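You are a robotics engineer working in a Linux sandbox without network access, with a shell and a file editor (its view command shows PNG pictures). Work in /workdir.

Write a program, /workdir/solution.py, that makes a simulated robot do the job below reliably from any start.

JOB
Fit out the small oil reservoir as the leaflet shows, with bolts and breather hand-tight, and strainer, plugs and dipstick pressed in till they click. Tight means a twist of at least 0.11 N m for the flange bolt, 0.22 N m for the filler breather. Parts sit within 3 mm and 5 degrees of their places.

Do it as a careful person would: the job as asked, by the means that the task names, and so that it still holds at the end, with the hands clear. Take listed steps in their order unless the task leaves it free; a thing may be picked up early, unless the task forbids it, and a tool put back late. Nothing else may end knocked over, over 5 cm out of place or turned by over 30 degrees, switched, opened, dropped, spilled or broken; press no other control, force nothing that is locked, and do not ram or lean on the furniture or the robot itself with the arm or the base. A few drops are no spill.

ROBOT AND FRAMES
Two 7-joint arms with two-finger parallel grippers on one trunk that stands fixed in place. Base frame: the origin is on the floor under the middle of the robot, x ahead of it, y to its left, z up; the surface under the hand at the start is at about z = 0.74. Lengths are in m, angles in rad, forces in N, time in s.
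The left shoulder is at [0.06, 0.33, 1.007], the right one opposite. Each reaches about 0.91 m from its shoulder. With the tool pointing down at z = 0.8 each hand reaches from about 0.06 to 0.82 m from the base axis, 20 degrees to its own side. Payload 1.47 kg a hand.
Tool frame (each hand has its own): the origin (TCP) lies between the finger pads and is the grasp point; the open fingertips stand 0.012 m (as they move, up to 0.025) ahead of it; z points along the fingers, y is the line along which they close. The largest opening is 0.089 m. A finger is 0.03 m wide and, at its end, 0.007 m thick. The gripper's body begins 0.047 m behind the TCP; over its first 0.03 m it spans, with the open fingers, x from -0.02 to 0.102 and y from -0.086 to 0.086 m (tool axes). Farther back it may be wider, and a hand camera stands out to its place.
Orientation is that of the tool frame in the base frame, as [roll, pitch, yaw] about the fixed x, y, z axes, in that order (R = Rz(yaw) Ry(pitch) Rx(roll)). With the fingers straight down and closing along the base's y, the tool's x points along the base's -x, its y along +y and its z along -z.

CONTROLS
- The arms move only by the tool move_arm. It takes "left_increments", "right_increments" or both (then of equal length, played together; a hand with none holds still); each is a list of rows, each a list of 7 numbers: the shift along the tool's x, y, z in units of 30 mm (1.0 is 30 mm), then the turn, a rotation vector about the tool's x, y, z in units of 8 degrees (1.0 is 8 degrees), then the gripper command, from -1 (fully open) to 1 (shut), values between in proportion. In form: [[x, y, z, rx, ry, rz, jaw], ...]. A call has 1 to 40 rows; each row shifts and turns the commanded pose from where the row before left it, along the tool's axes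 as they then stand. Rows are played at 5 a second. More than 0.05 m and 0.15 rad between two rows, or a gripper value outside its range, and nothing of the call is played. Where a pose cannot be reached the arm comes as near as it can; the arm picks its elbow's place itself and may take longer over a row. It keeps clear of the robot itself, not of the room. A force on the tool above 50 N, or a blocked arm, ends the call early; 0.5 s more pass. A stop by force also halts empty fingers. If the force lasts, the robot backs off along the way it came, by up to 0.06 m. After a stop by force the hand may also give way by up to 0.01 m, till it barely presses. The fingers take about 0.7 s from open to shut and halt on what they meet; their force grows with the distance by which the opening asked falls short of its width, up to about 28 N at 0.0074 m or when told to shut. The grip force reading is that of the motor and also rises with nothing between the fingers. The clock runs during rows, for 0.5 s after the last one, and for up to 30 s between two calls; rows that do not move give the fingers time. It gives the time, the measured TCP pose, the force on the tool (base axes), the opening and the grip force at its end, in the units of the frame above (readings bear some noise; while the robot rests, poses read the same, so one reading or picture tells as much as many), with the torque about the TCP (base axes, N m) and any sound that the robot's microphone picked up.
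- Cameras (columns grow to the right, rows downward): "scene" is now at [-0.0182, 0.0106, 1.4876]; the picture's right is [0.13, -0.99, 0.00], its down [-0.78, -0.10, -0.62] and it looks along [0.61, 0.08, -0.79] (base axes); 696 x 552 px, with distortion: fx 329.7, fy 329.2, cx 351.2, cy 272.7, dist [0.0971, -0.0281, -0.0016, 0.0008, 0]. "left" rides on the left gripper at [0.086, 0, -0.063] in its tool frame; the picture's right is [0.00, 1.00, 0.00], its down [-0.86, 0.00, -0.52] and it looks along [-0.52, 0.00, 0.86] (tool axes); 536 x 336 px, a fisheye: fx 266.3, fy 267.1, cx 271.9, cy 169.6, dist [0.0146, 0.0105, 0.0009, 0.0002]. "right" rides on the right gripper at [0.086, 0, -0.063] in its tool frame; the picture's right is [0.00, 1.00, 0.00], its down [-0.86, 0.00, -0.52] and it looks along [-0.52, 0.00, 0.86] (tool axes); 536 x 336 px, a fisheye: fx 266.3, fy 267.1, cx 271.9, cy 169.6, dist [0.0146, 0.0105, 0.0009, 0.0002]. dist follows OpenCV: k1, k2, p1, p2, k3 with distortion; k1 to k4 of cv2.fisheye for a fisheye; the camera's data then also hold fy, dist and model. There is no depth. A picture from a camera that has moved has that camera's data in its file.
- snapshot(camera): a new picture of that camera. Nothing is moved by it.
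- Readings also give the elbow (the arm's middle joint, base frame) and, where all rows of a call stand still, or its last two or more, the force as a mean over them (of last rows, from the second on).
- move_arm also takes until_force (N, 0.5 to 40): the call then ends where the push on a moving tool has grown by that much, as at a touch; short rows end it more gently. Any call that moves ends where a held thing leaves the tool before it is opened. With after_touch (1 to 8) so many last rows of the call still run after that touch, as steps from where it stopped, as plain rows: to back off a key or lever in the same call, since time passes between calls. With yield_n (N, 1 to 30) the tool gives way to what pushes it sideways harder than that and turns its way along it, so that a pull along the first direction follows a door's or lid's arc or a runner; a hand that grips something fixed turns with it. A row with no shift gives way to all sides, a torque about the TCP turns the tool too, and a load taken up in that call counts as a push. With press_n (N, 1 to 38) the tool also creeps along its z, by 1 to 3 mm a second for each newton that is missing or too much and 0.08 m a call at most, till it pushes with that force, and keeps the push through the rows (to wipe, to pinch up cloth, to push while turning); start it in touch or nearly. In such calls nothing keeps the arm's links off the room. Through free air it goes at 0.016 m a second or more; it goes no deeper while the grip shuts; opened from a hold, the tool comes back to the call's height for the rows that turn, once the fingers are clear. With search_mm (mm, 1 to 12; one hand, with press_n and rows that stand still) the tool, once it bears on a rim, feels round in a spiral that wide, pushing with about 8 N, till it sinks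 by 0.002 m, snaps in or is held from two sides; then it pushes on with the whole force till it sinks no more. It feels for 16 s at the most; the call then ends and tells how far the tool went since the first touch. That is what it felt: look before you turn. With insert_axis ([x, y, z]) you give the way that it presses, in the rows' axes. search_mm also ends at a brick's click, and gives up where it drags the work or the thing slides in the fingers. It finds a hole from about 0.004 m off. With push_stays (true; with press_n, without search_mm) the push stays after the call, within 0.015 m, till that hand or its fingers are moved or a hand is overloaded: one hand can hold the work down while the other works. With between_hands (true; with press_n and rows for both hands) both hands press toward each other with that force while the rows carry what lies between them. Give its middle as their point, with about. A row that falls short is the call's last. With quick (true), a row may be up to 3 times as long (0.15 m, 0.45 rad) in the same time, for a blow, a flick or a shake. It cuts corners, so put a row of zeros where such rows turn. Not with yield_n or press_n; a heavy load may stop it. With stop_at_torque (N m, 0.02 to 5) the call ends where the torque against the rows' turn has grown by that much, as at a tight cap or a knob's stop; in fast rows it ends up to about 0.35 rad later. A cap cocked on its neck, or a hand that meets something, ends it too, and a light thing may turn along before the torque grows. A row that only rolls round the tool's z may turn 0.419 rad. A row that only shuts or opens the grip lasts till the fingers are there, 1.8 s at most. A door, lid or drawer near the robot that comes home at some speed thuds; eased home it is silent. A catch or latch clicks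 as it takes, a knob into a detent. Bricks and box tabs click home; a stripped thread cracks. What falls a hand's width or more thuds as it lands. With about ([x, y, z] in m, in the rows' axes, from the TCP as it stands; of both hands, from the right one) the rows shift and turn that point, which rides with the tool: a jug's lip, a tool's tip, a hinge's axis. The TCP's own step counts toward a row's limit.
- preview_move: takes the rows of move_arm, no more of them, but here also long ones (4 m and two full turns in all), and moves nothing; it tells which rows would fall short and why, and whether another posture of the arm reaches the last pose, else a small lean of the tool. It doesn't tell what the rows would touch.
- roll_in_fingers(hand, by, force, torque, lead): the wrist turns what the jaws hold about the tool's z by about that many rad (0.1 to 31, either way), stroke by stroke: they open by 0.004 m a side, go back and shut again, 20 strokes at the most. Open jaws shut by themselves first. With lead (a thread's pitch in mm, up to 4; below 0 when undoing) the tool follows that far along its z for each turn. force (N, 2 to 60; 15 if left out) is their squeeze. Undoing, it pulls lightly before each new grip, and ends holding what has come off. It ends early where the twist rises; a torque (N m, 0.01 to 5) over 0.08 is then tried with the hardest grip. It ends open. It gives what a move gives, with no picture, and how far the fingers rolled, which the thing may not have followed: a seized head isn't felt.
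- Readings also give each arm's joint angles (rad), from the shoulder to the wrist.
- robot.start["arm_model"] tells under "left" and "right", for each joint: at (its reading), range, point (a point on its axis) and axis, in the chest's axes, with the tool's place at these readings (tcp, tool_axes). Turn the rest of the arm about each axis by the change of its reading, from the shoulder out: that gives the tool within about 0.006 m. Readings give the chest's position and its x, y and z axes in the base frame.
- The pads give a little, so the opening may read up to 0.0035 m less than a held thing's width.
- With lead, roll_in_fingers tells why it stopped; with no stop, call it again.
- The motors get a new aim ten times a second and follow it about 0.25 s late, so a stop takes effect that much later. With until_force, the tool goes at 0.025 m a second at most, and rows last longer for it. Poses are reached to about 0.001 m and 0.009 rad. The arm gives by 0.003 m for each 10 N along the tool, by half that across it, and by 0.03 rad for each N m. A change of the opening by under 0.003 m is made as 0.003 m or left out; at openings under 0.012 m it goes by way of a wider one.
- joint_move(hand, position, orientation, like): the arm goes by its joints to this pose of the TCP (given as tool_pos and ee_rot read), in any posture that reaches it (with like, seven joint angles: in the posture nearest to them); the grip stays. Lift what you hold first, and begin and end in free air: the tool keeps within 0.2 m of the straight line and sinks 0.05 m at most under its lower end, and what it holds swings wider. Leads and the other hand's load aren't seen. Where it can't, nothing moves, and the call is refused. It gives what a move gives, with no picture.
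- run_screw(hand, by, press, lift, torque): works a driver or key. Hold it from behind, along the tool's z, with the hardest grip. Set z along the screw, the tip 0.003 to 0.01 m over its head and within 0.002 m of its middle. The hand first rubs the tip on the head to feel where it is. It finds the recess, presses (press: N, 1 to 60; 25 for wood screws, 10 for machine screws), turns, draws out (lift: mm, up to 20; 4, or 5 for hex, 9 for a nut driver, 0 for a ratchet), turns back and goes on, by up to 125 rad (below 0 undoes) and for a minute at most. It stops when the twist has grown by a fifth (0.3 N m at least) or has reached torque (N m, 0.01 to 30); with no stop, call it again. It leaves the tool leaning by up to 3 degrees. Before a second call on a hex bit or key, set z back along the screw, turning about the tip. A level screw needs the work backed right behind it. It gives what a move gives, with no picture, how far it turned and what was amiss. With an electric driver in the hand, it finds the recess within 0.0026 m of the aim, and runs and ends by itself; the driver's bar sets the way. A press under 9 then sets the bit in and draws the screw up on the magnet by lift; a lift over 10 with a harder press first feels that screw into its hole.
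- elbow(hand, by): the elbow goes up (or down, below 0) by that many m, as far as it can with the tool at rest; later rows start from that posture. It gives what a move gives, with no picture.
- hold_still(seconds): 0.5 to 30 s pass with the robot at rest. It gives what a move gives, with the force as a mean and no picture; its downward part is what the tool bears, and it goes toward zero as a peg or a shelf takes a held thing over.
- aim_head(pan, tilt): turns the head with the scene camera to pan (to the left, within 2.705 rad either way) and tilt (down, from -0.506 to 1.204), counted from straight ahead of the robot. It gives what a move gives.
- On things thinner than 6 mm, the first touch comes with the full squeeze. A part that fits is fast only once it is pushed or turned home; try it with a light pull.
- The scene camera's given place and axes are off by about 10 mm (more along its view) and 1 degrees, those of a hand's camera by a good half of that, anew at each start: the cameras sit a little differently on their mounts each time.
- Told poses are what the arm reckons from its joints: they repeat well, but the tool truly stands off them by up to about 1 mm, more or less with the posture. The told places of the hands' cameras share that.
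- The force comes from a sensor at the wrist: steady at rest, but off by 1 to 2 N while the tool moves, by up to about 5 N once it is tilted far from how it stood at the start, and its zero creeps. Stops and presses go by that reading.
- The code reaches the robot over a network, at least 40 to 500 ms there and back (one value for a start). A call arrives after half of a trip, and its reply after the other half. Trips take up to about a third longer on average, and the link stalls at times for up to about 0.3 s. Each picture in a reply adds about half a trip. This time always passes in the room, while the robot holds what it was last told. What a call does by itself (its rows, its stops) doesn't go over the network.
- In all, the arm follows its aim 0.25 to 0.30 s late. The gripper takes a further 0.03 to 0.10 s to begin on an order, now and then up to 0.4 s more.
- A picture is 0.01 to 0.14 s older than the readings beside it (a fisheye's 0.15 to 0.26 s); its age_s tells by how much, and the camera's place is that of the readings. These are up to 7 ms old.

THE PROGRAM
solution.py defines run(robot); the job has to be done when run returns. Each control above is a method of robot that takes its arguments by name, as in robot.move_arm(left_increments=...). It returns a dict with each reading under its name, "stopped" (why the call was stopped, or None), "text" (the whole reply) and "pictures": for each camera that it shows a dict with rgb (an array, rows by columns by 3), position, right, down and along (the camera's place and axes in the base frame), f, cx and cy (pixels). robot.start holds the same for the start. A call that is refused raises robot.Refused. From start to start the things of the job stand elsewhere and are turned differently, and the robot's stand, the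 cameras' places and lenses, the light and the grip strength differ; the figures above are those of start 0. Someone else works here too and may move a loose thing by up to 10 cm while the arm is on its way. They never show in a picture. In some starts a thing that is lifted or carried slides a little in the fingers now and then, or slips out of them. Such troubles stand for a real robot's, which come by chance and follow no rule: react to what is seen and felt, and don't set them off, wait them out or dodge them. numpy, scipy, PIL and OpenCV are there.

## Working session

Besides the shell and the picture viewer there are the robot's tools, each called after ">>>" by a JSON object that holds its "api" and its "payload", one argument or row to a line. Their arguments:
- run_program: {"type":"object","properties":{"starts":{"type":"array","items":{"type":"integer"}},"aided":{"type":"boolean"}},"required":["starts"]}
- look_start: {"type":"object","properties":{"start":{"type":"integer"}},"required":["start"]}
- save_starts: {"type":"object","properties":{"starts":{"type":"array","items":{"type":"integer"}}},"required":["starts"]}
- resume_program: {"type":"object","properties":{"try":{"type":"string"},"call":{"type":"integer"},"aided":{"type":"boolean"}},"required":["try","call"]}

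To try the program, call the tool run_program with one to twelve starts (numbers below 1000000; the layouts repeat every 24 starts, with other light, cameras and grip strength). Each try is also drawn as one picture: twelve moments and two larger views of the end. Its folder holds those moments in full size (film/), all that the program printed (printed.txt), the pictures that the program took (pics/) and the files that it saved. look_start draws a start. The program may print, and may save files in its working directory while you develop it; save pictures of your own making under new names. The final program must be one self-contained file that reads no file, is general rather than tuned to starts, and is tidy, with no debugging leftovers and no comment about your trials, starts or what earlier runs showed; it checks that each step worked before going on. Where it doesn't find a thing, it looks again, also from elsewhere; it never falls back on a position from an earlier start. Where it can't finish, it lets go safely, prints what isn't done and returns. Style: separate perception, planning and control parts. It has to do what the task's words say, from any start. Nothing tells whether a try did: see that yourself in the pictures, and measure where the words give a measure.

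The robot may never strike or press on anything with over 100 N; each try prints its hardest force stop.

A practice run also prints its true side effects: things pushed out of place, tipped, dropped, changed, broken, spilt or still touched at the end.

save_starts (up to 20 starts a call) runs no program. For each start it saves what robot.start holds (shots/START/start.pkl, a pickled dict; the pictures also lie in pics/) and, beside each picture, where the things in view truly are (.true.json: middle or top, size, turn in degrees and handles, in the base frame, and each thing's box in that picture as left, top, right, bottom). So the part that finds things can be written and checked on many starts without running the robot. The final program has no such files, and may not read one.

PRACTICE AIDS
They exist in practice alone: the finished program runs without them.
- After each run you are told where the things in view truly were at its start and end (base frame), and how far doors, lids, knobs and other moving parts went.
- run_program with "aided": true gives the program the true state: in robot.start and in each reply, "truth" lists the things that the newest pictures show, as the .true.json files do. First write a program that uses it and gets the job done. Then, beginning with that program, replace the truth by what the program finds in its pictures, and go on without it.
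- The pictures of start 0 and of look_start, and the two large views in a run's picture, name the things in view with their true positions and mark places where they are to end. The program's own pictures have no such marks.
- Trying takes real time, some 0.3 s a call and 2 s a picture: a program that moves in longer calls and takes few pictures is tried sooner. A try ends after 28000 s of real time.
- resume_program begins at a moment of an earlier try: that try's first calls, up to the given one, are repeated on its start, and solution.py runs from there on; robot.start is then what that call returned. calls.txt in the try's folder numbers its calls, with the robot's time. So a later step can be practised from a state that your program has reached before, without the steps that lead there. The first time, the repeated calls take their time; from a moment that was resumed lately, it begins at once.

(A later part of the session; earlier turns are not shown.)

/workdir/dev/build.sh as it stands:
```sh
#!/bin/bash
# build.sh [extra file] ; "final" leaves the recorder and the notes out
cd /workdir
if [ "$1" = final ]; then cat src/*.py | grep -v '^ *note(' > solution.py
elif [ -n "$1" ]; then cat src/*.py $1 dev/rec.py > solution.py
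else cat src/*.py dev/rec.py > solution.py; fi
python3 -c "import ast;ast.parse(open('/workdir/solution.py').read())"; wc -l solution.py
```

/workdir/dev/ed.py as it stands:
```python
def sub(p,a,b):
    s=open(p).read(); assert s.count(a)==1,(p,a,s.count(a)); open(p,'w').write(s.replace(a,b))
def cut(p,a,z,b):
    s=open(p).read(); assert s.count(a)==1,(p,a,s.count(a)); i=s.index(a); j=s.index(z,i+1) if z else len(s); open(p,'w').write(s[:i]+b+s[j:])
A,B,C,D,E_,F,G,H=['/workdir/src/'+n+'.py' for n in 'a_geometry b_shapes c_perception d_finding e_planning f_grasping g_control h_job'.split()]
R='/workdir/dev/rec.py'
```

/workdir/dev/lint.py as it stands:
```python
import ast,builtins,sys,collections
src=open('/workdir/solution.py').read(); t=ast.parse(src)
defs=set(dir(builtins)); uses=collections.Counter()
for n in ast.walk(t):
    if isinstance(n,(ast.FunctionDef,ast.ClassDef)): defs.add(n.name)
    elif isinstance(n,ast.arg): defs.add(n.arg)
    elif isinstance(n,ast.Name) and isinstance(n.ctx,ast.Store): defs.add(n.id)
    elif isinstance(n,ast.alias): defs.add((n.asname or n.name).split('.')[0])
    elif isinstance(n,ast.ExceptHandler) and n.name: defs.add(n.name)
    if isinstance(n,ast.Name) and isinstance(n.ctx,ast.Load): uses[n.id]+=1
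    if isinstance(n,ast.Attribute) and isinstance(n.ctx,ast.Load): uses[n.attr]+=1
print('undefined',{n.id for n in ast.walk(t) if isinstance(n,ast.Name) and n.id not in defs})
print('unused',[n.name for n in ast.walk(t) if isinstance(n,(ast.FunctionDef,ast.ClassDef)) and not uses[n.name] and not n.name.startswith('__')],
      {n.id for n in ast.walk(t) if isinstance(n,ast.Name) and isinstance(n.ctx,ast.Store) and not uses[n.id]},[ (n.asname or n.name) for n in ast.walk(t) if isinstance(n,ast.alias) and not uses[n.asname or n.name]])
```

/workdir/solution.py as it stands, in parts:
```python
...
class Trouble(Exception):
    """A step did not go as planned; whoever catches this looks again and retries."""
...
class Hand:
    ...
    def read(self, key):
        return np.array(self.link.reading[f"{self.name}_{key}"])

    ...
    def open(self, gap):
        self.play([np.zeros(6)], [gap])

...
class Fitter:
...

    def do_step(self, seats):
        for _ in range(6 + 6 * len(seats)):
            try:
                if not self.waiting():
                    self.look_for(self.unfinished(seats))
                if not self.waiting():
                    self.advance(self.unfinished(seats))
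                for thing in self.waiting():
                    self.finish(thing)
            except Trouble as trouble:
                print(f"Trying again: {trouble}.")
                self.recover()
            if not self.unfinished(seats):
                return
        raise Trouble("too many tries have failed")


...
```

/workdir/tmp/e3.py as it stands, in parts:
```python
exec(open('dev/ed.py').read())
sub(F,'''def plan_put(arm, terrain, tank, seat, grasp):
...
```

```bash
cd /workdir && cat src/a_geometry.py src/c_perception.py
```

```text
"""Fit out the oil reservoir: strainer, gasket, cover, bolts, screen, breather, plugs, dipstick.

The file has five parts: geometry, the known shapes, perception, planning, control, and then
the job that ties them together. Lengths are in m and angles in rad.
"""
from contextlib import suppress
from copy import copy
from dataclasses import dataclass, field, replace
from functools import cached_property, lru_cache
from itertools import islice

import cv2
import numpy as np
from scipy import ndimage
from scipy.optimize import least_squares, linear_sum_assignment
from scipy.spatial import KDTree
from scipy.spatial.transform import Rotation

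MM = 0.001
DEG = np.pi / 180
UP = np.array([0.0, 0.0, 1.0])


class Trouble(Exception):
    """A step did not go as planned; whoever catches this looks again and retries."""


# ======================================================================================
# Geometry
# ======================================================================================

def unit(v):
    return v / np.maximum(np.linalg.norm(v, axis=-1, keepdims=True), 1e-12)


def wrap(angle, period=2 * np.pi):
    return (angle + period / 2) % period - period / 2


def bearing(v):
    return np.arctan2(v[..., 1], v[..., 0])


def level(angle):
    """The level unit vector with this bearing."""
    return np.stack([np.cos(angle), np.sin(angle), np.zeros_like(angle)], -1)


def turn(rotvec):
    return Rotation.from_rotvec(rotvec).as_matrix()


def rotvec_of(matrix):
    return Rotation.from_matrix(matrix).as_rotvec()


def about_z(angle):
    return turn(np.multiply.outer(angle, UP))


def grid(*axes):
    """All combinations of the given values, one to a row."""
    return np.stack(np.meshgrid(*axes, indexing="ij"), -1).reshape(-1, len(axes))


def span(low, high, step):
    """Evenly spaced values from low to high, at most step apart."""
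    return np.linspace(low, high, int(np.ceil((high - low) / step - 1e-9)) + 1)


@dataclass(frozen=True, eq=False)
class Frame:
    """A rigid placement: where the origin is and how the axes (columns) point."""
    at: np.ndarray
    axes: np.ndarray = field(default_factory=lambda: np.eye(3))

    def out(self, points):
        return points @ self.axes.T + self.at

    def into(self, points):
        return (points - self.at) @ self.axes

    def __matmul__(self, other):
        return Frame(self.out(other.at), self.axes @ other.axes)

    def inverse(self):
        return Frame(-self.at @ self.axes, self.axes.T)

    def moved(self, shift, rotvec=(0, 0, 0)):
        return Frame(self.at + shift, turn(rotvec) @ self.axes)

    @property
    def axis(self):
        return self.axes[:, 2]

    @property
    def tilt(self):
        return np.arccos(np.clip(self.axes[2, 2], -1, 1))

    @property
    def yaw(self):
        return bearing(self.axes[:, 0])


# A tool pose is [x, y, z, heading, lean, roll]. The heading is the bearing of the camera's side of
# the hand; with a lean above 0 the fingers point that way. Without roll the jaws close along a level line.

def way_up(poses):
    """Upward as nearly as can be between the jaws."""
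    roll = poses[..., 5, None]
    return UP * np.cos(roll) + level(poses[..., 3] - np.pi / 2) * np.sin(roll)


def tool_axes(poses):
    poses = np.asarray(poses)
    ahead, up, lean = level(poses[..., 3]), way_up(poses), poses[..., 4, None]
    x = ahead * np.cos(lean) + up * np.sin(lean)
    z = ahead * np.sin(lean) - up * np.cos(lean)
    return np.stack([x, np.cross(z, x), z], -1)


def tool_frame(pose):
    return Frame(np.array(pose[:3], float), tool_axes(pose))


def pose_of(frame):
    across = frame.axes[:, 1]
    heading = wrap(bearing(across) + np.pi / 2)
    lean = np.arctan2(frame.axis @ level(heading), -frame.axis @ np.cross(across, level(heading)))
    return np.r_[frame.at, heading, lean, -np.arcsin(across[2])]


def poses_holding(local, targets, headings, leans, rolls=0):
    """Tool poses that put the points `local` (tool axes) at `targets`."""
    poses = np.zeros((len(headings), 6))
    poses[:, 3], poses[:, 4], poses[:, 5] = headings, leans, rolls
    poses[:, :3] = targets - (tool_axes(poses) @ np.asarray(local)[..., None])[..., 0]
    return poses


def shifted(poses, shifts):
    return poses + np.concatenate([shifts, np.zeros_like(shifts)], -1)


def raised(poses, height):
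    return shifted(poses, way_up(poses) * height)


def backed(poses, distance):
    """The poses drawn back along the fingers."""
    return shifted(poses, -tool_axes(poses)[..., 2] * distance)


class Solid:
    """A convex body between two level outlines; a round one has no upright edges."""

    def __init__(self, bottom, top, round_=False):
        self.bottom, self.top, self.round = bottom, top, round_
        self.corners = np.vstack([bottom, top])
        sides = unit(np.cross(np.roll(bottom, -1, 0) - bottom, top - bottom))
        self.normals = np.vstack([sides, UP, -UP])
        self.offsets = np.r_[(sides * bottom).sum(1), top[0, 2], -bottom[0, 2]]

    def hides(self, points, eye):
        """Which points this body hides from the eye."""
        closing = unit(eye - points) @ self.normals.T
        with np.errstate(divide="ignore", invalid="ignore"):
            meets = (self.offsets - points @ self.normals.T) / closing
        enters = np.where(closing < 0, meets, 0).max(1).clip(0)
        leaves = np.where(closing >= 0, meets, np.inf).min(1)
        return leaves - enters > 0.5 * MM

    def edges(self):
        """Its edges as (starts, ends) of straight pieces."""
        rims = [(rim, np.roll(rim, -1, 0)) for rim in (self.bottom, self.top)]
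        return rims if self.round else rims + [(self.bottom, self.top)]

    def faces(self):
        """The outlines of its faces, with points enough to be drawn through a fisheye."""
        sides = np.stack([self.bottom, np.roll(self.bottom, -1, 0), np.roll(self.top, -1, 0), self.top], 1)
        steps = np.arange(0, 1, 1 if self.round else 1 / 8)[:, None]
        return [(corners[:, :, None] + steps * (np.roll(corners, -1, 1) - corners)[:, :, None]).reshape(len(corners), -1, 3)
                for corners in (sides, np.array([self.bottom, self.top]))]

    def flanks(self, eye):
        """The two lines at which a round body's side turns away from the eye."""
        low, high = self.bottom.mean(0), self.top.mean(0)
        r_low, r_high = np.linalg.norm(self.bottom[0] - low), np.linalg.norm(self.top[0] - high)
        r_eye = r_low + (r_high - r_low) * (eye[2] - low[2]) / (high[2] - low[2])
        cosine = r_eye / max(np.linalg.norm((eye - low)[:2]), 1e-9)
        if abs(cosine) >= 1:
            return np.zeros((0, 3)), np.zeros((0, 3))
        outward = level(bearing(eye - low) + np.arccos(cosine) * np.array([-1, 1]))
        return low + r_low * outward, high + r_high * outward


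def ring(radius, z, x=0, y=0, count=None):
    """A level outline; all arguments in mm."""
    count = count or int(np.clip(radius * 3, 20, 60))
    return (level(np.arange(count) * 2 * np.pi / count) * radius + [x, y, z]) * MM


def drum(radius, z0, z1, x=0, y=0, top_radius=None):
    bottom = ring(radius, z0, x, y)
    return Solid(bottom, ring(top_radius or radius, z1, x, y, len(bottom)), round_=True)


def hexagon(across_flats, z0, z1):
    """A hexagonal prism with two of its flats facing along y."""
    return Solid(*(ring(across_flats / np.sqrt(3), z, count=6) for z in (z0, z1)))


def block(x0, x1, y0, y1, z0, z1):
    return Solid(*(np.array([[x0, y0, z], [x1, y0, z], [x1, y1, z], [x0, y1, z]]) * MM for z in (z0, z1)))


def sample_lines(starts, ends, step):
    """Points along straight pieces, with each point's direction and the length it stands for."""
    lengths = np.linalg.norm(ends - starts, axis=1)
    counts = np.maximum(1, np.round(lengths / step)).astype(int)
    line = np.repeat(np.arange(len(starts)), counts)
    along = (np.arange(len(line)) - np.repeat(np.cumsum(counts) - counts, counts) + 0.5) / counts[line]
    return (starts[line] + along[:, None] * (ends - starts)[line], unit(ends - starts)[line],
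            (lengths / counts)[line])


class Shape:
    """Solids, with further outlines (holes, rings) on their faces. z is the axis, upward as fitted."""

    def __init__(self, solids, marks=(), drawn=None, step=2 * MM):
        self.solids, self.step = solids, step
        self.drawn = solids if drawn is None else drawn
        lines = [edge for solid in self.drawn for edge in solid.edges()]
        lines += [(mark, np.roll(mark, -1, 0)) for mark in marks]
        self.samples = sample_lines(*(np.vstack(ends) for ends in zip(*lines)), step)
        self.corners = np.vstack([solid.corners for solid in solids])
        self.radius = np.linalg.norm(self.corners, axis=1).max()

    @cached_property
    def surface(self):
        """Points all over the sides of its solids."""
        return np.vstack([np.vstack(np.linspace(solid.bottom, solid.top, 2 + int(np.ptp(solid.corners[:, 2]) / self.step)))
                          for solid in self.solids])

    def contains(self, points):
        return np.any([(points @ solid.normals.T < solid.offsets).all(1) for solid in self.solids], 0)

    def hides(self, points, eye):
        return np.any([solid.hides(points, eye) for solid in self.solids], 0)

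    def outline(self, eye):
        """Points, directions and lengths of the edges that show from the eye (own axes)."""
        samples = self.samples
        flanks = [solid.flanks(eye) for solid in self.drawn if solid.round]
        if flanks:
            extra = sample_lines(*(np.vstack(ends) for ends in zip(*flanks)), self.step)
            samples = [np.concatenate(pair) for pair in zip(samples, extra)]
        shown = ~self.hides(samples[0], eye)
        return [values[shown] for values in samples]


# ======================================================================================
# Perception
# ======================================================================================

CHANCE_EDGE = 0.25      # an outline with less support than this speaks against a placement
ROUGH_RADIUS = 22       # in pixels, to which a thing's picture is shrunk to find out how it rests
CLIPPED = 248           # the level from which a colour channel may be overexposed


class View:
    """One picture, with the camera's place and the things that stand in the camera's way."""
    BINS = 8

    def __init__(self, picture, tool=None, gap=OPENING, mount=np.zeros(6), bench_tint=(0, 0)):
        self.rgb, self.lens, self.tool, self.bench_tint = picture["rgb"], picture, tool, bench_tint
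        axes = np.c_[picture["right"], picture["down"], picture["along"]]
        self.told = Frame(np.array(picture["position"], float), Rotation.from_matrix(axes).as_matrix())
        self.fingers = [] if tool is None else [(fingers(round(gap / MM)), tool)]
        self.size = np.array(self.rgb.shape[1::-1])
        self.image = cv2.GaussianBlur(np.log(self.rgb.astype(np.float32) + 24), (0, 0), 0.6)
        self.likenesses = {}
        self.tank = None        # where this view alone shows the reservoir
        self.mount(mount)

    def mount(self, error):
        """Correct the camera's told place by a shift and a turn in its own axes."""
        self.camera = self.told @ Frame(error[:3], turn(error[3:]))
        self.silhouettes = {}

    def shrunk(self, scale):
        """The same view with fewer pixels: fine texture is gone, and edges are met from further off."""
        lens = self.lens
        view = View({**lens, "rgb": cv2.resize(self.rgb, None, fx=scale, fy=scale, interpolation=cv2.INTER_AREA),
                     **{key: lens[key] * scale for key in ("f", "fy")},
                     **{key: (lens[key] + 0.5) * scale - 0.5 for key in ("cx", "cy")}})
        view.camera, view.fingers = self.camera, self.fingers
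        return view

    def pixel_at(self, point):
        """The size of a pixel at this point."""
        return np.linalg.norm(self.camera.at - point) / self.lens["f"]

    def project(self, points):
        x, y, z = np.moveaxis(self.camera.into(points), -1, 0)
        k = self.lens["dist"]
        if len(k) == 4:
            off_axis = np.hypot(x, y) + 1e-12
            angle = np.arctan2(off_axis, z)
            scale = angle * np.polyval([*k[::-1], 1], angle ** 2) / off_axis
            u, v = x * scale, y * scale
        else:
            x, y = np.clip([x, y] / np.maximum(z, 1e-3), -1.6, 1.6)
            r2 = x * x + y * y
            scale = 1 + r2 * (k[0] + r2 * (k[1] + r2 * k[4]))
            u = x * scale + 2 * k[2] * x * y + k[3] * (r2 + 2 * x * x)
            v = y * scale + 2 * k[3] * x * y + k[2] * (r2 + 2 * y * y)
        return np.stack([self.lens["f"] * u + self.lens["cx"], self.lens["fy"] * v + self.lens["cy"]], -1)

    def in_picture(self, pixels):
        centred = np.abs(pixels - (self.size - 1) / 2)
        return (centred < self.size / 2 - 4).all(-1) & (centred.sum(-1) < 0.448 * self.size.sum())

    def silhouette(self, shape, frame):
        """The pixels that this thing covers."""
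        if (shape, frame) not in self.silhouettes:
            mask = np.zeros(self.size[::-1], np.uint8)
            for faces in (frame.out(faces) for solid in shape.solids for faces in solid.faces()):
                ahead = (self.camera.into(faces)[..., 2] > 0).any(1)
                for face in np.round(self.project(faces[ahead]).clip(-4000, 4000)).astype(np.int32):
                    cv2.fillPoly(mask, [face], 1)
            self.silhouettes[shape, frame] = mask
        return self.silhouettes[shape, frame]

    def shows(self, points, screens=()):
        """The points' pixels, and which are in plain view; `screens` are (shape, frame) pairs."""
        pixels = self.project(points)
        shown = self.in_picture(pixels)
        u, v = np.where(shown[:, None], pixels + 0.5, 0).astype(int).T
        for shape, frame in [*self.fingers, *screens]:
            behind = shown & (self.silhouette(shape, frame)[v, u] > 0)
            if behind.any():
                shown[behind] = ~shape.hides(frame.into(points[behind]), frame.into(self.camera.at))
        return pixels, shown

    def sample(self, image, pixels):
        pixels = pixels.astype(np.float32)
        return cv2.remap(image, pixels[..., 0], pixels[..., 1], cv2.INTER_LINEAR, borderMode=cv2.BORDER_REPLICATE)

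    @cached_property
    def tints(self):
        """Each pixel's colour regardless of brightness: red against blue, and both against green.

        Where glare on the wood overexposes green or red, they are made up from the other channels.
        """
        red, green, blue = np.moveaxis(cv2.GaussianBlur(np.log(self.rgb.astype(np.float32) + 8), (0, 0), 0.7), 2, 0)
        red_lead, green_lead = np.float32([[0.5, 0.5], [0.5, -0.5]]) @ np.float32(self.bench_tint)
        top = np.log(CLIPPED + 8)
        green = np.where((green > top) & (blue < top - 0.1), np.maximum(green, blue + green_lead), green)
        red = np.where(red > top, np.maximum(red, green + red_lead + 0.65 * (green - blue - green_lead)), red)
        return np.dstack([red - blue, red + blue - 2 * green])

    def likeness(self, tint):
        """How much each pixel differs from the bench in the way of this tint, from 0 to 1."""
        if tint not in self.likenesses:
            axes = np.array([tint, [-tint[1], tint[0]]]) / np.dot(tint, tint)
            along, across = np.moveaxis((self.tints - self.bench_tint) @ axes.T, 2, 0)
            self.likenesses[tint] = np.float32((along / 0.8).clip(0, 1) * (3 - along).clip(0, 1)
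                                               * np.exp(-(across / (0.12 + 0.25 * along.clip(0))) ** 2))
        return self.likenesses[tint]

    @cached_property
    def edges(self):
        """For each of BINS directions, how clear an edge across it is at each pixel (0 to 1)."""
        gx, gy = (cv2.Sobel(self.image, -1, *order, scale=1 / 8) for order in ((1, 0), (0, 1)))
        slopes = [np.sqrt(((np.cos(a) * gx + np.sin(a) * gy) ** 2).mean(2), dtype=np.float32)
                  for a in np.arange(self.BINS) * np.pi / self.BINS]
        clear = [np.maximum(slope - 0.9 * slopes[i - self.BINS // 2] - 0.008, 0) for i, slope in enumerate(slopes)]
        return np.array([cv2.GaussianBlur(c / (c + 0.025), (0, 0), 0.7) for c in clear])


@dataclass
class Trace:
    """A shape's outline as it should show in one view."""
    points: np.ndarray      # base frame
    pixels: np.ndarray
    normals: np.ndarray     # in the picture, across the edge
    lengths: np.ndarray     # pixels of edge that each point stands for
    slopes: np.ndarray      # pixels for each metre of shift, (n, 2, 3)


def trace(view, shape, frame, screens=()):
    points, directions, lengths = shape.outline(frame.into(view.camera.at))
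    points, directions = frame.out(points), directions @ frame.axes.T
    pixels, shown = view.shows(points, screens)
    points, directions, lengths, pixels = points[shown], directions[shown], lengths[shown], pixels[shown]
    slopes = (view.project(points[:, None] + 1e-5 * np.eye(3)) - pixels[:, None]).transpose(0, 2, 1) / 1e-5
    along = (slopes @ directions[..., None])[..., 0]
    return Trace(points, pixels, unit(along[:, ::-1] * [1, -1]), lengths * np.linalg.norm(along, axis=1), slopes)


def edge_support(view, outline, shifts=np.zeros((1, 3))):
    """For each shift of the shape, the pixels of its outline that lie on a clear edge."""
    moved = outline.pixels[..., None] + outline.slopes @ shifts.T
    u, v = (np.clip(moved[:, i] + 0.5, 0, view.size[i] - 1).astype(np.int32) for i in (0, 1))
    bins = np.round(bearing(outline.normals) * view.BINS / np.pi).astype(int) % view.BINS
    return outline.lengths @ view.edges[bins[:, None], v, u]


def share_seen(views, shape, frame, screens=()):
    """How much of the shape's outline the pictures bear out, from 0 to 1."""
    outlines = [trace(view, shape, frame, screens) for view in views]
    return (sum(edge_support(view, outline)[0] for view, outline in zip(views, outlines))
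            / max(sum(outline.lengths.sum() for outline in outlines), 20))


def search(views, shape, frames, shifts, screens=()):
    """The best score and placement among these frames, each tried at all these small shifts."""
    scores = np.zeros((len(frames), len(shifts)))
    for i, frame in enumerate(frames):
        for view in views:
            outline = trace(view, shape, frame, screens)
            scores[i] += edge_support(view, outline, shifts) - CHANCE_EDGE * outline.lengths.sum()
    i, j = np.unravel_index(scores.argmax(), scores.shape)
    return scores[i, j], frames[i].moved(shifts[j])


def edge_offsets(view, outline, reach):
    """How far the picture's edge lies from each outline point, and how much to trust that."""
    steps = np.arange(-reach - 1, reach + 1.01, 0.5)
    across = outline.pixels[:, None] + steps[:, None] * outline.normals[:, None]
    along = (outline.normals[:, ::-1] * [1, -1])[:, None]
    profile = sum(view.sample(view.image, across + k * along) for k in (-1, 0, 1)) / 3
    slope = np.sqrt(((profile[:, 2:] - profile[:, :-2]) ** 2).mean(2))
    before, here, after, steps = slope[:, :-2], slope[:, 1:-1], slope[:, 2:], steps[2:-2]
    merit = np.where((here >= before) & (here >= after), here / (here + 0.05), 0)
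    pick = (merit / (1 + 0.5 * (steps / reach) ** 2)).argmax(1)
    before, here, after, merit = (a[np.arange(len(pick)), pick] for a in (before, here, after, merit))
    offsets = steps[pick] + 0.25 * (before - after) / np.minimum(before - 2 * here + after, -1e-6)
    return offsets, np.where(here > 0.015, merit, 0) * np.minimum(outline.lengths, 3)


def fit(views, shape, frame, freedoms, screens=(), reaches=(3, 2.5, 2, 1.5, 1.5)):
    """Move the shape onto the pictures' edges.

    Each row of `freedoms` is a shift and a turn (base axes) that it is about as likely to be off by.
    """
    total = np.zeros(len(freedoms))
    for reach in reaches:
        rows, offsets, weights = [], [], []
        for view in views:
            outline = trace(view, shape, frame, screens)
            if len(outline.points) > 5:
                pull = (outline.normals[:, None] @ outline.slopes)[:, 0]
                rows.append(np.c_[pull, np.cross(outline.points - frame.at, pull)] @ freedoms.T)
                found = edge_offsets(view, outline, reach)
                offsets.append(found[0])
                weights.append(found[1])
        if not rows:
            break
        rows, offsets, weights = np.vstack(rows), np.concatenate(offsets), np.concatenate(weights)
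        step = np.zeros(len(freedoms))
        for _ in range(4):
            trust = 0.3 * weights / (1 + ((offsets - rows @ step) / (0.4 * reach)) ** 2)
            step = np.linalg.solve((rows.T * trust) @ rows + np.eye(len(step)), rows.T @ (trust * offsets) - total)
        total += step
        frame = frame.moved(*np.split(step @ freedoms, 2))
    return frame


def find_tank(view, bench):
    """The reservoir's rough place in the scene picture: a bright flange round a dark opening."""
    step = 2 * MM
    x, y = np.meshgrid(span(-0.08, 0.08, step), span(-0.13, 0.13, step), indexing="ij")
    pattern = np.where((np.abs(x) < 0.066) & (np.abs(y) < 0.062), 1.0, 0.3) * (np.hypot(x, y) > 0.042)
    xs, ys = span(0.2, 0.95, step), span(-0.5, 0.5, step)
    plane = grid(xs, ys, [bench + BENCH_BELOW_FLANGE]).reshape(len(xs), len(ys), 3)
    blue = view.sample(view.rgb[..., 2].astype(np.float32), view.project(plane))
    match = cv2.matchTemplate(blue, pattern.astype(np.float32), cv2.TM_CCOEFF_NORMED)
    i, j = np.unravel_index(np.argmax(match), match.shape)
    return Frame(plane[i + len(x) // 2, j + x.shape[1] // 2]), match[i, j]


def tank_in_view(view, guess, reach):
    """The reservoir's place as this one view alone shows it, and the share of its edges found."""
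    tiles, ray = grid(*[span(-reach, reach, 0.02)] * 2, [0]), unit(guess.at - view.camera.at)
    frames = [guess.moved(tile, UP * yaw * DEG) for tile in tiles for yaw in span(-6, 6, 2)]
    shifts = grid(*[span(-0.011, 0.011, 2 * MM)] * 2, span(-0.016, 0.016, 4 * MM)) @ np.array([[1, 0, 0], [0, 1, 0], ray])
    frame = search([view], TANK, frames, shifts)[1]
    frame = fit([view], TANK, frame, np.diag([0.01] * 3 + [0.002, 0.002, 0.02]), reaches=(6, 5, 4))
    frame = fit([view], TANK, frame, np.diag([0.01] * 3 + [0.02] * 3))
    return frame, share_seen([view], TANK, frame)


def calibrate(views, guess, height_doubt):
    """The camera's mounting error and the reservoir's place that best explain these views of it."""
    points = TANK.samples[0][::8]
    seen = [view.project(view.tank.out(points)) for view in views]
    doubts = np.array([0.005] * 3 + [0.012] * 3 + [0.05, 0.05, height_doubt, 0.2])
    views = [copy(view) for view in views]

    def misfit(x):
        tank = Frame(guess.at + x[6:9], about_z(x[9]))
        for view in views:
            view.mount(x[:6])
        errors = [(view.project(tank.out(points)) - pixels).ravel() for view, pixels in zip(views, seen)]
        return np.r_[np.concatenate(errors) * 0.4, x / doubts]

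    best = least_squares(misfit, np.zeros(10), x_scale=1e-3).x
    return best[:6], Frame(guess.at + best[6:9], about_z(best[9]))
```

```bash
cd /workdir && cat > tmp/e.py <<'EOF'
exec(open('dev/ed.py').read())
sub(H,'''    def do_step(self, seats):
        for _ in range(6 + 6 * len(seats)):
''','''    def do_step(self, seats):
        """Fit the parts of one step of the leaflet, within a bounded number of tries and searches."""
        last_search = self.searches + 15
        for _ in range(6 + 6 * len(seats)):
''')
sub(H,'''                return
        raise Trouble("too many tries have failed")''','''                return
            if self.searches > last_search:
                break
        raise Trouble("too many tries have failed")''')
EOF
python3 tmp/e.py; python3 dev/lint.py; dev/build.sh final; cp -r src src_v10; cp solution.py tmp/final_v10.py; grep -n "note(\|REC\|truth" solution.py; awk 'length>130' solution.py | wc -l
```

```text
undefined set()
unused [] {'_'} []
2548 solution.py
0
```

>>> {"api": "run_program", "payload": {
  "starts": [336,337,338,339,340,341,342,343,344,345,346,347]
}}

```text
start 336: the program ran to its end; ended at 1737 s after 699 calls; force stops 0; side effects: none; picture: runs/049_start336/film.png
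truly, at the start (base frame, m): cork gasket middle [0.675, 0.404, 0.755], turned -58.0 degrees; cover plate middle [0.47, 0.355, 0.753], turned 141.0 degrees; filler screen middle [0.448, -0.094, 0.758], turned -160.0 degrees; suction strainer middle [0.484, 0.527, 0.761], turned -1.0 degrees; flange bolt middle [0.413, -0.245, 0.752], turned -174.0 degrees; flange bolt middle [0.691, -0.233, 0.752], turned 130.0 degrees; flange bolt middle [0.452, 0.065, 0.752], turned 52.0 degrees; filler breather middle [0.757, -0.223, 0.763], turned -28.0 degrees; red port plug middle [0.407, -0.179, 0.752], turned 13.0 degrees; blue port plug middle [0.471, -0.366, 0.752], turned 43.0 degrees; dipstick middle [0.634, -0.132, 0.808], turned -61.0 degrees; dipstick stand middle [0.634, -0.132, 0.79], turned -61.0 degrees; gasket rest middle [0.675, 0.404, 0.747], turned -58.0 degrees; bolt holder middle [0.514, -0.257, 0.751], turned -87.0 degrees
truly, at the end (base frame, m): cork gasket middle [0.62, 0.09, 0.877], turned -90.0 degrees; cover plate middle [0.62, 0.09, 0.892], turned 90.0 degrees; flange bolt middle [0.569, 0.043, 0.882], turned -154.0 degrees; flange bolt middle [0.671, 0.043, 0.882], turned 147.0 degrees; flange bolt middle [0.569, 0.137, 0.882], turned 56.0 degrees; flange bolt middle [0.671, 0.137, 0.882], turned 175.0 degrees; filler breather middle [0.62, 0.09, 0.916], turned 8.0 degrees; red port plug middle [0.576, -0.014, 0.886], turned 170.0 degrees; blue port plug middle [0.664, -0.014, 0.886], turned 14.0 degrees; dipstick middle [0.62, 0.194, 0.854], turned -30.0 degrees
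All parts are fitted.

start 337: the program ran to its end; ended at 1733 s after 763 calls; force stops 0; side effects: none; picture: runs/049_start337/film.png
truly, at the start (base frame, m): cork gasket middle [0.611, 0.245, 0.755], turned -112.0 degrees; cover plate middle [0.433, 0.232, 0.753], turned -97.0 degrees; filler screen middle [0.547, -0.493, 0.758], turned 139.0 degrees; suction strainer middle [0.433, 0.37, 0.761], turned 159.0 degrees; flange bolt middle [0.409, 0.116, 0.752], turned 59.0 degrees; flange bolt middle [0.622, -0.308, 0.755], turned -112.0 degrees; flange bolt middle [0.432, -0.169, 0.752], turned -130.0 degrees; filler breather middle [0.426, -0.522, 0.763], turned 159.0 degrees; red port plug middle [0.435, -0.117, 0.752], turned -99.0 degrees; blue port plug middle [0.621, -0.213, 0.752], turned -96.0 degrees; dipstick middle [0.661, -0.306, 0.808], turned -101.0 degrees; gasket rest middle [0.611, 0.245, 0.747], turned -112.0 degrees; bolt holder middle [0.528, -0.354, 0.751], turned -106.0 degrees
truly, at the end (base frame, m): cork gasket middle [0.57, -0.06, 0.877], turned 90.0 degrees; cover plate middle [0.57, -0.06, 0.892], turned -90.0 degrees; flange bolt middle [0.519, -0.013, 0.882], turned 51.0 degrees; flange bolt middle [0.519, -0.107, 0.882], turned -20.0 degrees; flange bolt middle [0.621, -0.013, 0.882], turned -95.0 degrees; flange bolt middle [0.621, -0.107, 0.882], turned -112.0 degrees; filler breather middle [0.57, -0.06, 0.916], turned -155.0 degrees; red port plug middle [0.526, -0.164, 0.886], turned -101.0 degrees; blue port plug middle [0.614, -0.164, 0.886], turned -84.0 degrees; dipstick middle [0.57, 0.044, 0.854], turned -71.0 degrees
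Trying again: the strainer is not where it was.
Trying again: the blue plug has slipped out of the fingers.
All parts are fitted.

start 338: the program ran to its end; ended at 1496 s after 660 calls; force stops 0; side effects: none; picture: runs/049_start338/film.png
truly, at the start (base frame, m): cork gasket middle [0.528, 0.241, 0.755], turned -91.0 degrees; cover plate middle [0.36, 0.259, 0.753], turned -179.0 degrees; filler screen middle [0.639, -0.129, 0.758], turned -71.0 degrees; suction strainer middle [0.454, 0.46, 0.761], turned 131.0 degrees; flange bolt middle [0.457, -0.404, 0.752], turned -48.0 degrees; flange bolt middle [0.257, -0.332, 0.752], turned -23.0 degrees; flange bolt middle [0.341, -0.445, 0.752], turned -93.0 degrees; flange bolt middle [0.33, -0.035, 0.752], turned 80.0 degrees; filler breather middle [0.3, 0.02, 0.763], turned -172.0 degrees; blue port plug middle [0.464, -0.487, 0.752], turned -169.0 degrees; dipstick middle [0.476, -0.173, 0.808], turned -91.0 degrees; dipstick stand middle [0.476, -0.173, 0.79], turned -91.0 degrees; gasket rest middle [0.528, 0.241, 0.747], turned -91.0 degrees; bolt holder middle [0.35, -0.305, 0.751], turned -90.0 degrees; leaflet middle [0.756, 0.315, 0.873], turned -82.0 degrees
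truly, at the end (base frame, m): cork gasket middle [0.47, -0.01, 0.877], turned -90.0 degrees; cover plate middle [0.47, -0.01, 0.892], turned 90.0 degrees; flange bolt middle [0.521, -0.057, 0.882], turned -6.0 degrees; flange bolt middle [0.419, 0.037, 0.882], turned 37.0 degrees; flange bolt middle [0.419, -0.057, 0.882], turned -23.0 degrees; flange bolt middle [0.521, 0.037, 0.882], turned 82.0 degrees; filler breather middle [0.47, -0.01, 0.916], turned 158.0 degrees; red port plug middle [0.426, -0.114, 0.886], turned -93.0 degrees; blue port plug middle [0.514, -0.114, 0.886], turned -124.0 degrees; dipstick middle [0.47, 0.094, 0.854], turned -61.0 degrees; bolt holder middle [0.35, -0.305, 0.751], turned -90.0 degrees
All parts are fitted.

start 339: the program ran to its end; ended at 1578 s after 726 calls; force stops 0; side effects: none; picture: runs/049_start339/film.png
truly, at the start (base frame, m): cork gasket middle [0.732, 0.246, 0.755], turned -86.0 degrees; cover plate middle [0.709, 0.421, 0.753], turned -79.0 degrees; filler screen middle [0.742, -0.233, 0.758], turned 154.0 degrees; suction strainer middle [0.529, 0.322, 0.761], turned -76.0 degrees; flange bolt middle [0.736, -0.291, 0.752], turned -14.0 degrees; flange bolt middle [0.423, -0.188, 0.752], turned -12.0 degrees; flange bolt middle [0.579, -0.454, 0.752], turned 46.0 degrees; flange bolt middle [0.666, -0.477, 0.752], turned -139.0 degrees; filler breather middle [0.881, -0.195, 0.763], turned 91.0 degrees; red port plug middle [0.495, -0.416, 0.752], turned -165.0 degrees; blue port plug middle [0.687, -0.4, 0.752], turned 7.0 degrees; dipstick middle [0.637, -0.174, 0.808], turned -112.0 degrees; bolt holder middle [0.5, -0.305, 0.751], turned -90.0 degrees; dipstick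 stand middle [0.637, -0.174, 0.79], turned -112.0 degrees
truly, at the end (base frame, m): cork gasket middle [0.62, -0.01, 0.877], turned -90.0 degrees; cover plate middle [0.62, -0.01, 0.892], turned -90.0 degrees; filler screen middle [0.62, -0.01, 0.895], turned 169.0 degrees; flange bolt middle [0.569, 0.037, 0.882], turned 36.0 degrees; flange bolt middle [0.671, 0.037, 0.882], turned 130.0 degrees; flange bolt middle [0.671, -0.057, 0.882], turned 96.0 degrees; flange bolt middle [0.569, -0.057, 0.882], turned -85.0 degrees; filler breather middle [0.62, -0.01, 0.916], turned 178.0 degrees; red port plug middle [0.576, -0.114, 0.886], turned -135.0 degrees; blue port plug middle [0.664, -0.114, 0.886], turned 37.0 degrees; dipstick middle [0.62, 0.094, 0.854], turned -142.0 degrees
Trying again: the fingers did not shut on the bolt as they should.
Trying again: the breather does not sit on its seat.
All parts are fitted.

start 340: the program ran to its end; ended at 1617 s after 646 calls; force stops 1, the hardest at 50 N; side effects: none; picture: runs/049_start340/film.png
truly, at the start (base frame, m): cork gasket middle [0.668, 0.261, 0.755], turned -66.0 degrees; cover plate middle [0.458, 0.385, 0.753], turned 90.0 degrees; filler screen middle [0.464, -0.115, 0.758], turned -98.0 degrees; suction strainer middle [0.69, 0.423, 0.761], turned 167.0 degrees; flange bolt middle [0.441, -0.432, 0.752], turned 0.0 degrees; flange bolt middle [0.485, -0.027, 0.752], turned -112.0 degrees; flange bolt middle [0.486, -0.184, 0.752], turned -132.0 degrees; filler breather middle [0.825, -0.27, 0.763], turned -166.0 degrees; red port plug middle [0.5, -0.451, 0.752], turned 118.0 degrees; blue port plug middle [0.613, -0.169, 0.752], turned 119.0 degrees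; dipstick middle [0.618, -0.275, 0.808], turned -125.0 degrees; bolt holder middle [0.5, -0.305, 0.751], turned -90.0 degrees
truly, at the end (base frame, m): cork gasket middle [0.62, -0.01, 0.877], turned 90.0 degrees; cover plate middle [0.621, -0.01, 0.892], turned 90.0 degrees; filler screen middle [0.621, -0.01, 0.895], turned -83.0 degrees; flange bolt middle [0.569, -0.057, 0.882], turned -22.0 degrees; flange bolt middle [0.671, -0.057, 0.882], turned 0.0 degrees; flange bolt middle [0.671, 0.037, 0.882], turned 158.0 degrees; flange bolt middle [0.569, 0.037, 0.882], turned -98.0 degrees; filler breather middle [0.621, -0.01, 0.916], turned 129.0 degrees; red port plug middle [0.576, -0.114, 0.886], turned 162.0 degrees; blue port plug middle [0.664, -0.114, 0.886], turned 119.0 degrees; dipstick middle [0.62, 0.094, 0.854], turned -94.0 degrees
All parts are fitted.

start 341: the program ran to its end; ended at 1969 s after 801 calls; force stops 0; side effects: none; picture: runs/049_start341/film.png
truly, at the start (base frame, m): cork gasket middle [0.667, 0.169, 0.755], turned -100.0 degrees; cover plate middle [0.484, 0.203, 0.753], turned 20.0 degrees; filler screen middle [0.597, -0.512, 0.758], turned 113.0 degrees; suction strainer middle [0.671, 0.363, 0.761], turned -59.0 degrees; flange bolt middle [0.765, -0.222, 0.752], turned -63.0 degrees; flange bolt middle [0.44, -0.483, 0.752], turned -109.0 degrees; flange bolt middle [0.586, -0.225, 0.752], turned -67.0 degrees; flange bolt middle [0.434, -0.109, 0.752], turned 125.0 degrees; filler breather middle [0.615, -0.384, 0.763], turned -22.0 degrees; red port plug middle [0.515, -0.512, 0.752], turned -150.0 degrees; blue port plug middle [0.407, -0.217, 0.752], turned -170.0 degrees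; dipstick middle [0.611, -0.291, 0.808], turned -103.0 degrees; bolt holder middle [0.5, -0.355, 0.751], turned -90.0 degrees; dipstick stand middle [0.611, -0.291, 0.79], turned -103.0 degrees
truly, at the end (base frame, m): cork gasket middle [0.62, -0.06, 0.877], turned 90.0 degrees; cover plate middle [0.621, -0.06, 0.892], turned 90.0 degrees; flange bolt middle [0.671, -0.107, 0.882], turned -38.0 degrees; flange bolt middle [0.671, -0.013, 0.882], turned -69.0 degrees; flange bolt middle [0.569, -0.107, 0.882], turned -36.0 degrees; flange bolt middle [0.569, -0.013, 0.882], turned 143.0 degrees; filler breather middle [0.621, -0.06, 0.916], turned 8.0 degrees; red port plug middle [0.576, -0.164, 0.886], turned -34.0 degrees; blue port plug middle [0.664, -0.164, 0.886], turned -170.0 degrees; dipstick middle [0.62, 0.044, 0.854], turned -72.0 degrees
Trying again: the red plug has slipped out of the fingers.
All parts are fitted.

start 342: the program ran to its end; ended at 1533 s after 659 calls; force stops 0; side effects: none; picture: runs/049_start342/film.png
truly, at the start (base frame, m): cork gasket middle [0.636, 0.481, 0.755], turned -72.0 degrees; cover plate middle [0.399, 0.293, 0.753], turned 12.0 degrees; filler screen middle [0.795, -0.046, 0.758], turned 130.0 degrees; suction strainer middle [0.402, 0.442, 0.761], turned -52.0 degrees; flange bolt middle [0.394, 0.095, 0.752], turned -101.0 degrees; flange bolt middle [0.512, -0.301, 0.752], turned -160.0 degrees; flange bolt middle [0.448, 0.11, 0.752], turned 84.0 degrees; flange bolt middle [0.42, 0.177, 0.752], turned -169.0 degrees; filler breather middle [0.8, 0.071, 0.763], turned -168.0 degrees; blue port plug middle [0.524, -0.042, 0.752], turned -160.0 degrees; dipstick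 middle [0.6, -0.004, 0.808], turned -64.0 degrees; bolt holder middle [0.45, -0.105, 0.751], turned -90.0 degrees; dipstick stand middle [0.6, -0.004, 0.79], turned -64.0 degrees
truly, at the end (base frame, m): cork gasket middle [0.57, 0.19, 0.877], turned -90.0 degrees; cover plate middle [0.571, 0.19, 0.892], turned -90.0 degrees; flange bolt middle [0.621, 0.143, 0.882], turned -68.0 degrees; flange bolt middle [0.519, 0.143, 0.882], turned -122.0 degrees; flange bolt middle [0.621, 0.237, 0.882], turned 111.0 degrees; flange bolt middle [0.519, 0.237, 0.882], turned -127.0 degrees; filler breather middle [0.571, 0.19, 0.916], turned -50.0 degrees; red port plug middle [0.526, 0.086, 0.886], turned 39.0 degrees; blue port plug middle [0.614, 0.086, 0.886], turned -145.0 degrees; dipstick middle [0.57, 0.294, 0.854], turned -34.0 degrees
All parts are fitted.

start 343: the program ran to its end; ended at 1597 s after 712 calls; force stops 0; side effects: none; picture: runs/049_start343/film.png
truly, at the start (base frame, m): cork gasket middle [0.678, 0.306, 0.755], turned -73.0 degrees; cover plate middle [0.475, 0.411, 0.753], turned -90.0 degrees; filler screen middle [0.759, -0.43, 0.758], turned -108.0 degrees; suction strainer middle [0.531, 0.57, 0.761], turned 26.0 degrees; flange bolt middle [0.447, 0.105, 0.752], turned -57.0 degrees; flange bolt middle [0.475, -0.001, 0.752], turned 49.0 degrees; flange bolt middle [0.452, -0.379, 0.752], turned 39.0 degrees; flange bolt middle [0.458, -0.105, 0.752], turned 167.0 degrees; filler breather middle [0.545, -0.436, 0.763], turned -169.0 degrees; red port plug middle [0.434, -0.281, 0.752], turned -167.0 degrees; blue port plug middle [0.385, -0.306, 0.752], turned -128.0 degrees; dipstick middle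 [0.607, -0.133, 0.808], turned -115.0 degrees; bolt holder middle [0.5, -0.255, 0.751], turned -90.0 degrees; dipstick stand middle [0.607, -0.133, 0.79], turned -115.0 degrees
truly, at the end (base frame, m): cork gasket middle [0.62, 0.04, 0.877], turned -90.0 degrees; cover plate middle [0.62, 0.04, 0.892], turned -90.0 degrees; flange bolt middle [0.569, 0.087, 0.882], turned -68.0 degrees; flange bolt middle [0.671, 0.087, 0.882], turned 29.0 degrees; flange bolt middle [0.569, -0.007, 0.882], turned 81.0 degrees; flange bolt middle [0.671, -0.007, 0.882], turned 158.0 degrees; filler breather middle [0.62, 0.04, 0.916], turned -126.0 degrees; red port plug middle [0.576, -0.064, 0.886], turned -152.0 degrees; blue port plug middle [0.664, -0.064, 0.886], turned -112.0 degrees; dipstick middle [0.62, 0.144, 0.854], turned -84.0 degrees
Trying again: the bolt is not where it was.
All parts are fitted.

start 344: the program ran to its end; ended at 1674 s after 675 calls; force stops 0; side effects: none; picture: runs/049_start344/film.png
truly, at the start (base frame, m): cork gasket middle [0.664, 0.238, 0.755], turned -91.0 degrees; cover plate middle [0.395, 0.083, 0.753], turned 1.0 degrees; filler screen middle [0.724, -0.175, 0.758], turned -12.0 degrees; suction strainer middle [0.441, 0.261, 0.761], turned -166.0 degrees; flange bolt middle [0.368, -0.054, 0.752], turned -26.0 degrees; flange bolt middle [0.372, -0.298, 0.752], turned 45.0 degrees; flange bolt middle [0.535, -0.321, 0.752], turned -67.0 degrees; flange bolt middle [0.378, -0.14, 0.752], turned -116.0 degrees; filler breather middle [0.7, -0.382, 0.763], turned -30.0 degrees; red port plug middle [0.451, -0.106, 0.752], turned -144.0 degrees; blue port plug middle [0.649, -0.184, 0.752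], turned 164.0 degrees; dipstick middle [0.563, -0.171, 0.808], turned -86.0 degrees; dipstick stand middle [0.563, -0.171, 0.79], turned -86.0 degrees; bolt holder middle [0.45, -0.305, 0.751], turned -90.0 degrees
truly, at the end (base frame, m): cork gasket middle [0.57, -0.01, 0.877], turned -90.0 degrees; cover plate middle [0.57, -0.01, 0.892], turned 90.0 degrees; flange bolt middle [0.519, 0.037, 0.882], turned -7.0 degrees; flange bolt middle [0.621, 0.037, 0.882], turned 21.0 degrees; flange bolt middle [0.621, -0.057, 0.882], turned -23.0 degrees; flange bolt middle [0.519, -0.057, 0.882], turned -97.0 degrees; filler breather middle [0.57, -0.01, 0.916], turned 10.0 degrees; red port plug middle [0.526, -0.114, 0.886], turned -144.0 degrees; blue port plug middle [0.614, -0.114, 0.886], turned 59.0 degrees; dipstick middle [0.57, 0.094, 0.854], turned -114.0 degrees
Trying again: the bolt is not where it was.
All parts are fitted.

start 345: the program ran to its end; ended at 1664 s after 698 calls; force stops 0; side effects: none; picture: runs/049_start345/film.png
truly, at the start (base frame, m): cork gasket middle [0.605, 0.442, 0.755], turned -104.0 degrees; cover plate middle [0.378, 0.358, 0.753], turned -47.0 degrees; filler screen middle [0.368, 0.081, 0.758], turned 124.0 degrees; suction strainer middle [0.462, 0.6, 0.761], turned -112.0 degrees; flange bolt middle [0.31, -0.149, 0.752], turned 71.0 degrees; flange bolt middle [0.318, -0.247, 0.752], turned 146.0 degrees; flange bolt middle [0.401, -0.295, 0.752], turned -123.0 degrees; filler breather middle [0.665, -0.139, 0.763], turned -160.0 degrees; red port plug middle [0.626, -0.015, 0.752], turned -53.0 degrees; blue port plug middle [0.3, -0.026, 0.752], turned -42.0 degrees;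 dipstick middle [0.509, -0.078, 0.808], turned -96.0 degrees; dipstick stand middle [0.509, -0.078, 0.79], turned -96.0 degrees; bolt holder middle [0.4, -0.155, 0.751], turned -90.0 degrees
truly, at the end (base frame, m): cork gasket middle [0.52, 0.14, 0.877], turned -90.0 degrees; cover plate middle [0.52, 0.14, 0.892], turned -90.0 degrees; flange bolt middle [0.571, 0.187, 0.882], turned -5.0 degrees; flange bolt middle [0.469, 0.187, 0.882], turned 85.0 degrees; flange bolt middle [0.469, 0.093, 0.882], turned 172.0 degrees; flange bolt middle [0.571, 0.093, 0.882], turned 179.0 degrees; filler breather middle [0.52, 0.14, 0.916], turned -141.0 degrees; red port plug middle [0.476, 0.036, 0.886], turned -69.0 degrees; blue port plug middle [0.564, 0.036, 0.886], turned -12.0 degrees; dipstick middle [0.52, 0.244, 0.854], turned -68.0 degrees
Trying again: the bolt is not where it was.
All parts are fitted.

start 346: the program ran to its end; ended at 1562 s after 671 calls; force stops 0; side effects: none; picture: runs/049_start346/film.png
truly, at the start (base frame, m): cork gasket middle [0.635, 0.279, 0.755], turned -73.0 degrees; cover plate middle [0.449, 0.307, 0.753], turned 1.0 degrees; filler screen middle [0.774, -0.14, 0.758], turned 65.0 degrees; suction strainer middle [0.6, 0.491, 0.761], turned -119.0 degrees; flange bolt middle [0.404, -0.287, 0.752], turned -92.0 degrees; flange bolt middle [0.444, -0.014, 0.752], turned -161.0 degrees; flange bolt middle [0.582, -0.375, 0.752], turned 173.0 degrees; flange bolt middle [0.54, -0.413, 0.752], turned -112.0 degrees; filler breather middle [0.757, -0.313, 0.763], turned -99.0 degrees; red port plug middle [0.472, -0.121, 0.752], turned -151.0 degrees; blue port plug middle [0.39, -0.031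, 0.752], turned -55.0 degrees; dipstick middle [0.62, -0.161, 0.808], turned -67.0 degrees; gasket rest middle [0.635, 0.279, 0.747], turned -73.0 degrees; bolt holder middle [0.5, -0.255, 0.751], turned -90.0 degrees
truly, at the end (base frame, m): cork gasket middle [0.62, 0.04, 0.877], turned -90.0 degrees; cover plate middle [0.62, 0.04, 0.892], turned -90.0 degrees; flange bolt middle [0.671, -0.007, 0.882], turned -5.0 degrees; flange bolt middle [0.671, 0.087, 0.882], turned -138.0 degrees; flange bolt middle [0.569, -0.007, 0.882], turned -155.0 degrees; flange bolt middle [0.569, 0.087, 0.882], turned -79.0 degrees; filler breather middle [0.62, 0.04, 0.916], turned -80.0 degrees; red port plug middle [0.576, -0.064, 0.886], turned -136.0 degrees; blue port plug middle [0.664, -0.064, 0.886], turned -71.0 degrees; dipstick middle [0.62, 0.144, 0.854], turned -37.0 degrees
All parts are fitted.

start 347: the program ran to its end; ended at 1736 s after 836 calls; force stops 0; side effects: none; picture: runs/049_start347/film.png
truly, at the start (base frame, m): cork gasket middle [0.769, 0.24, 0.755], turned -96.0 degrees; cover plate middle [0.543, 0.28, 0.753], turned 72.0 degrees; filler screen middle [0.65, -0.412, 0.758], turned 117.0 degrees; suction strainer middle [0.775, 0.409, 0.761], turned 119.0 degrees; flange bolt middle [0.458, -0.378, 0.752], turned 109.0 degrees; flange bolt middle [0.477, -0.311, 0.752], turned -50.0 degrees; flange bolt middle [0.626, -0.177, 0.752], turned -112.0 degrees; flange bolt middle [0.484, -0.176, 0.752], turned 148.0 degrees; filler breather middle [0.863, -0.2, 0.763], turned 66.0 degrees; red port plug middle [0.652, -0.354, 0.752], turned -140.0 degrees; blue port plug middle [0.76, -0.332, 0.752],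 turned 129.0 degrees; dipstick middle [0.69, -0.234, 0.808], turned -98.0 degrees; bolt holder middle [0.55, -0.305, 0.751], turned -90.0 degrees; dipstick stand middle [0.69, -0.234, 0.79], turned -98.0 degrees
truly, at the end (base frame, m): cork gasket middle [0.67, -0.01, 0.877], turned -90.0 degrees; cover plate middle [0.67, -0.01, 0.892], turned 90.0 degrees; flange bolt middle [0.619, 0.037, 0.882], turned 157.0 degrees; flange bolt middle [0.721, -0.057, 0.882], turned -24.0 degrees; flange bolt middle [0.721, 0.037, 0.882], turned -147.0 degrees; flange bolt middle [0.619, -0.057, 0.882], turned 156.0 degrees; filler breather middle [0.67, -0.01, 0.916], turned 86.0 degrees; red port plug middle [0.626, -0.114, 0.886], turned 96.0 degrees; blue port plug middle [0.714, -0.114, 0.886], turned 143.0 degrees; dipstick middle [0.67, 0.094, 0.854], turned -90.0 degrees
All parts are fitted.
```

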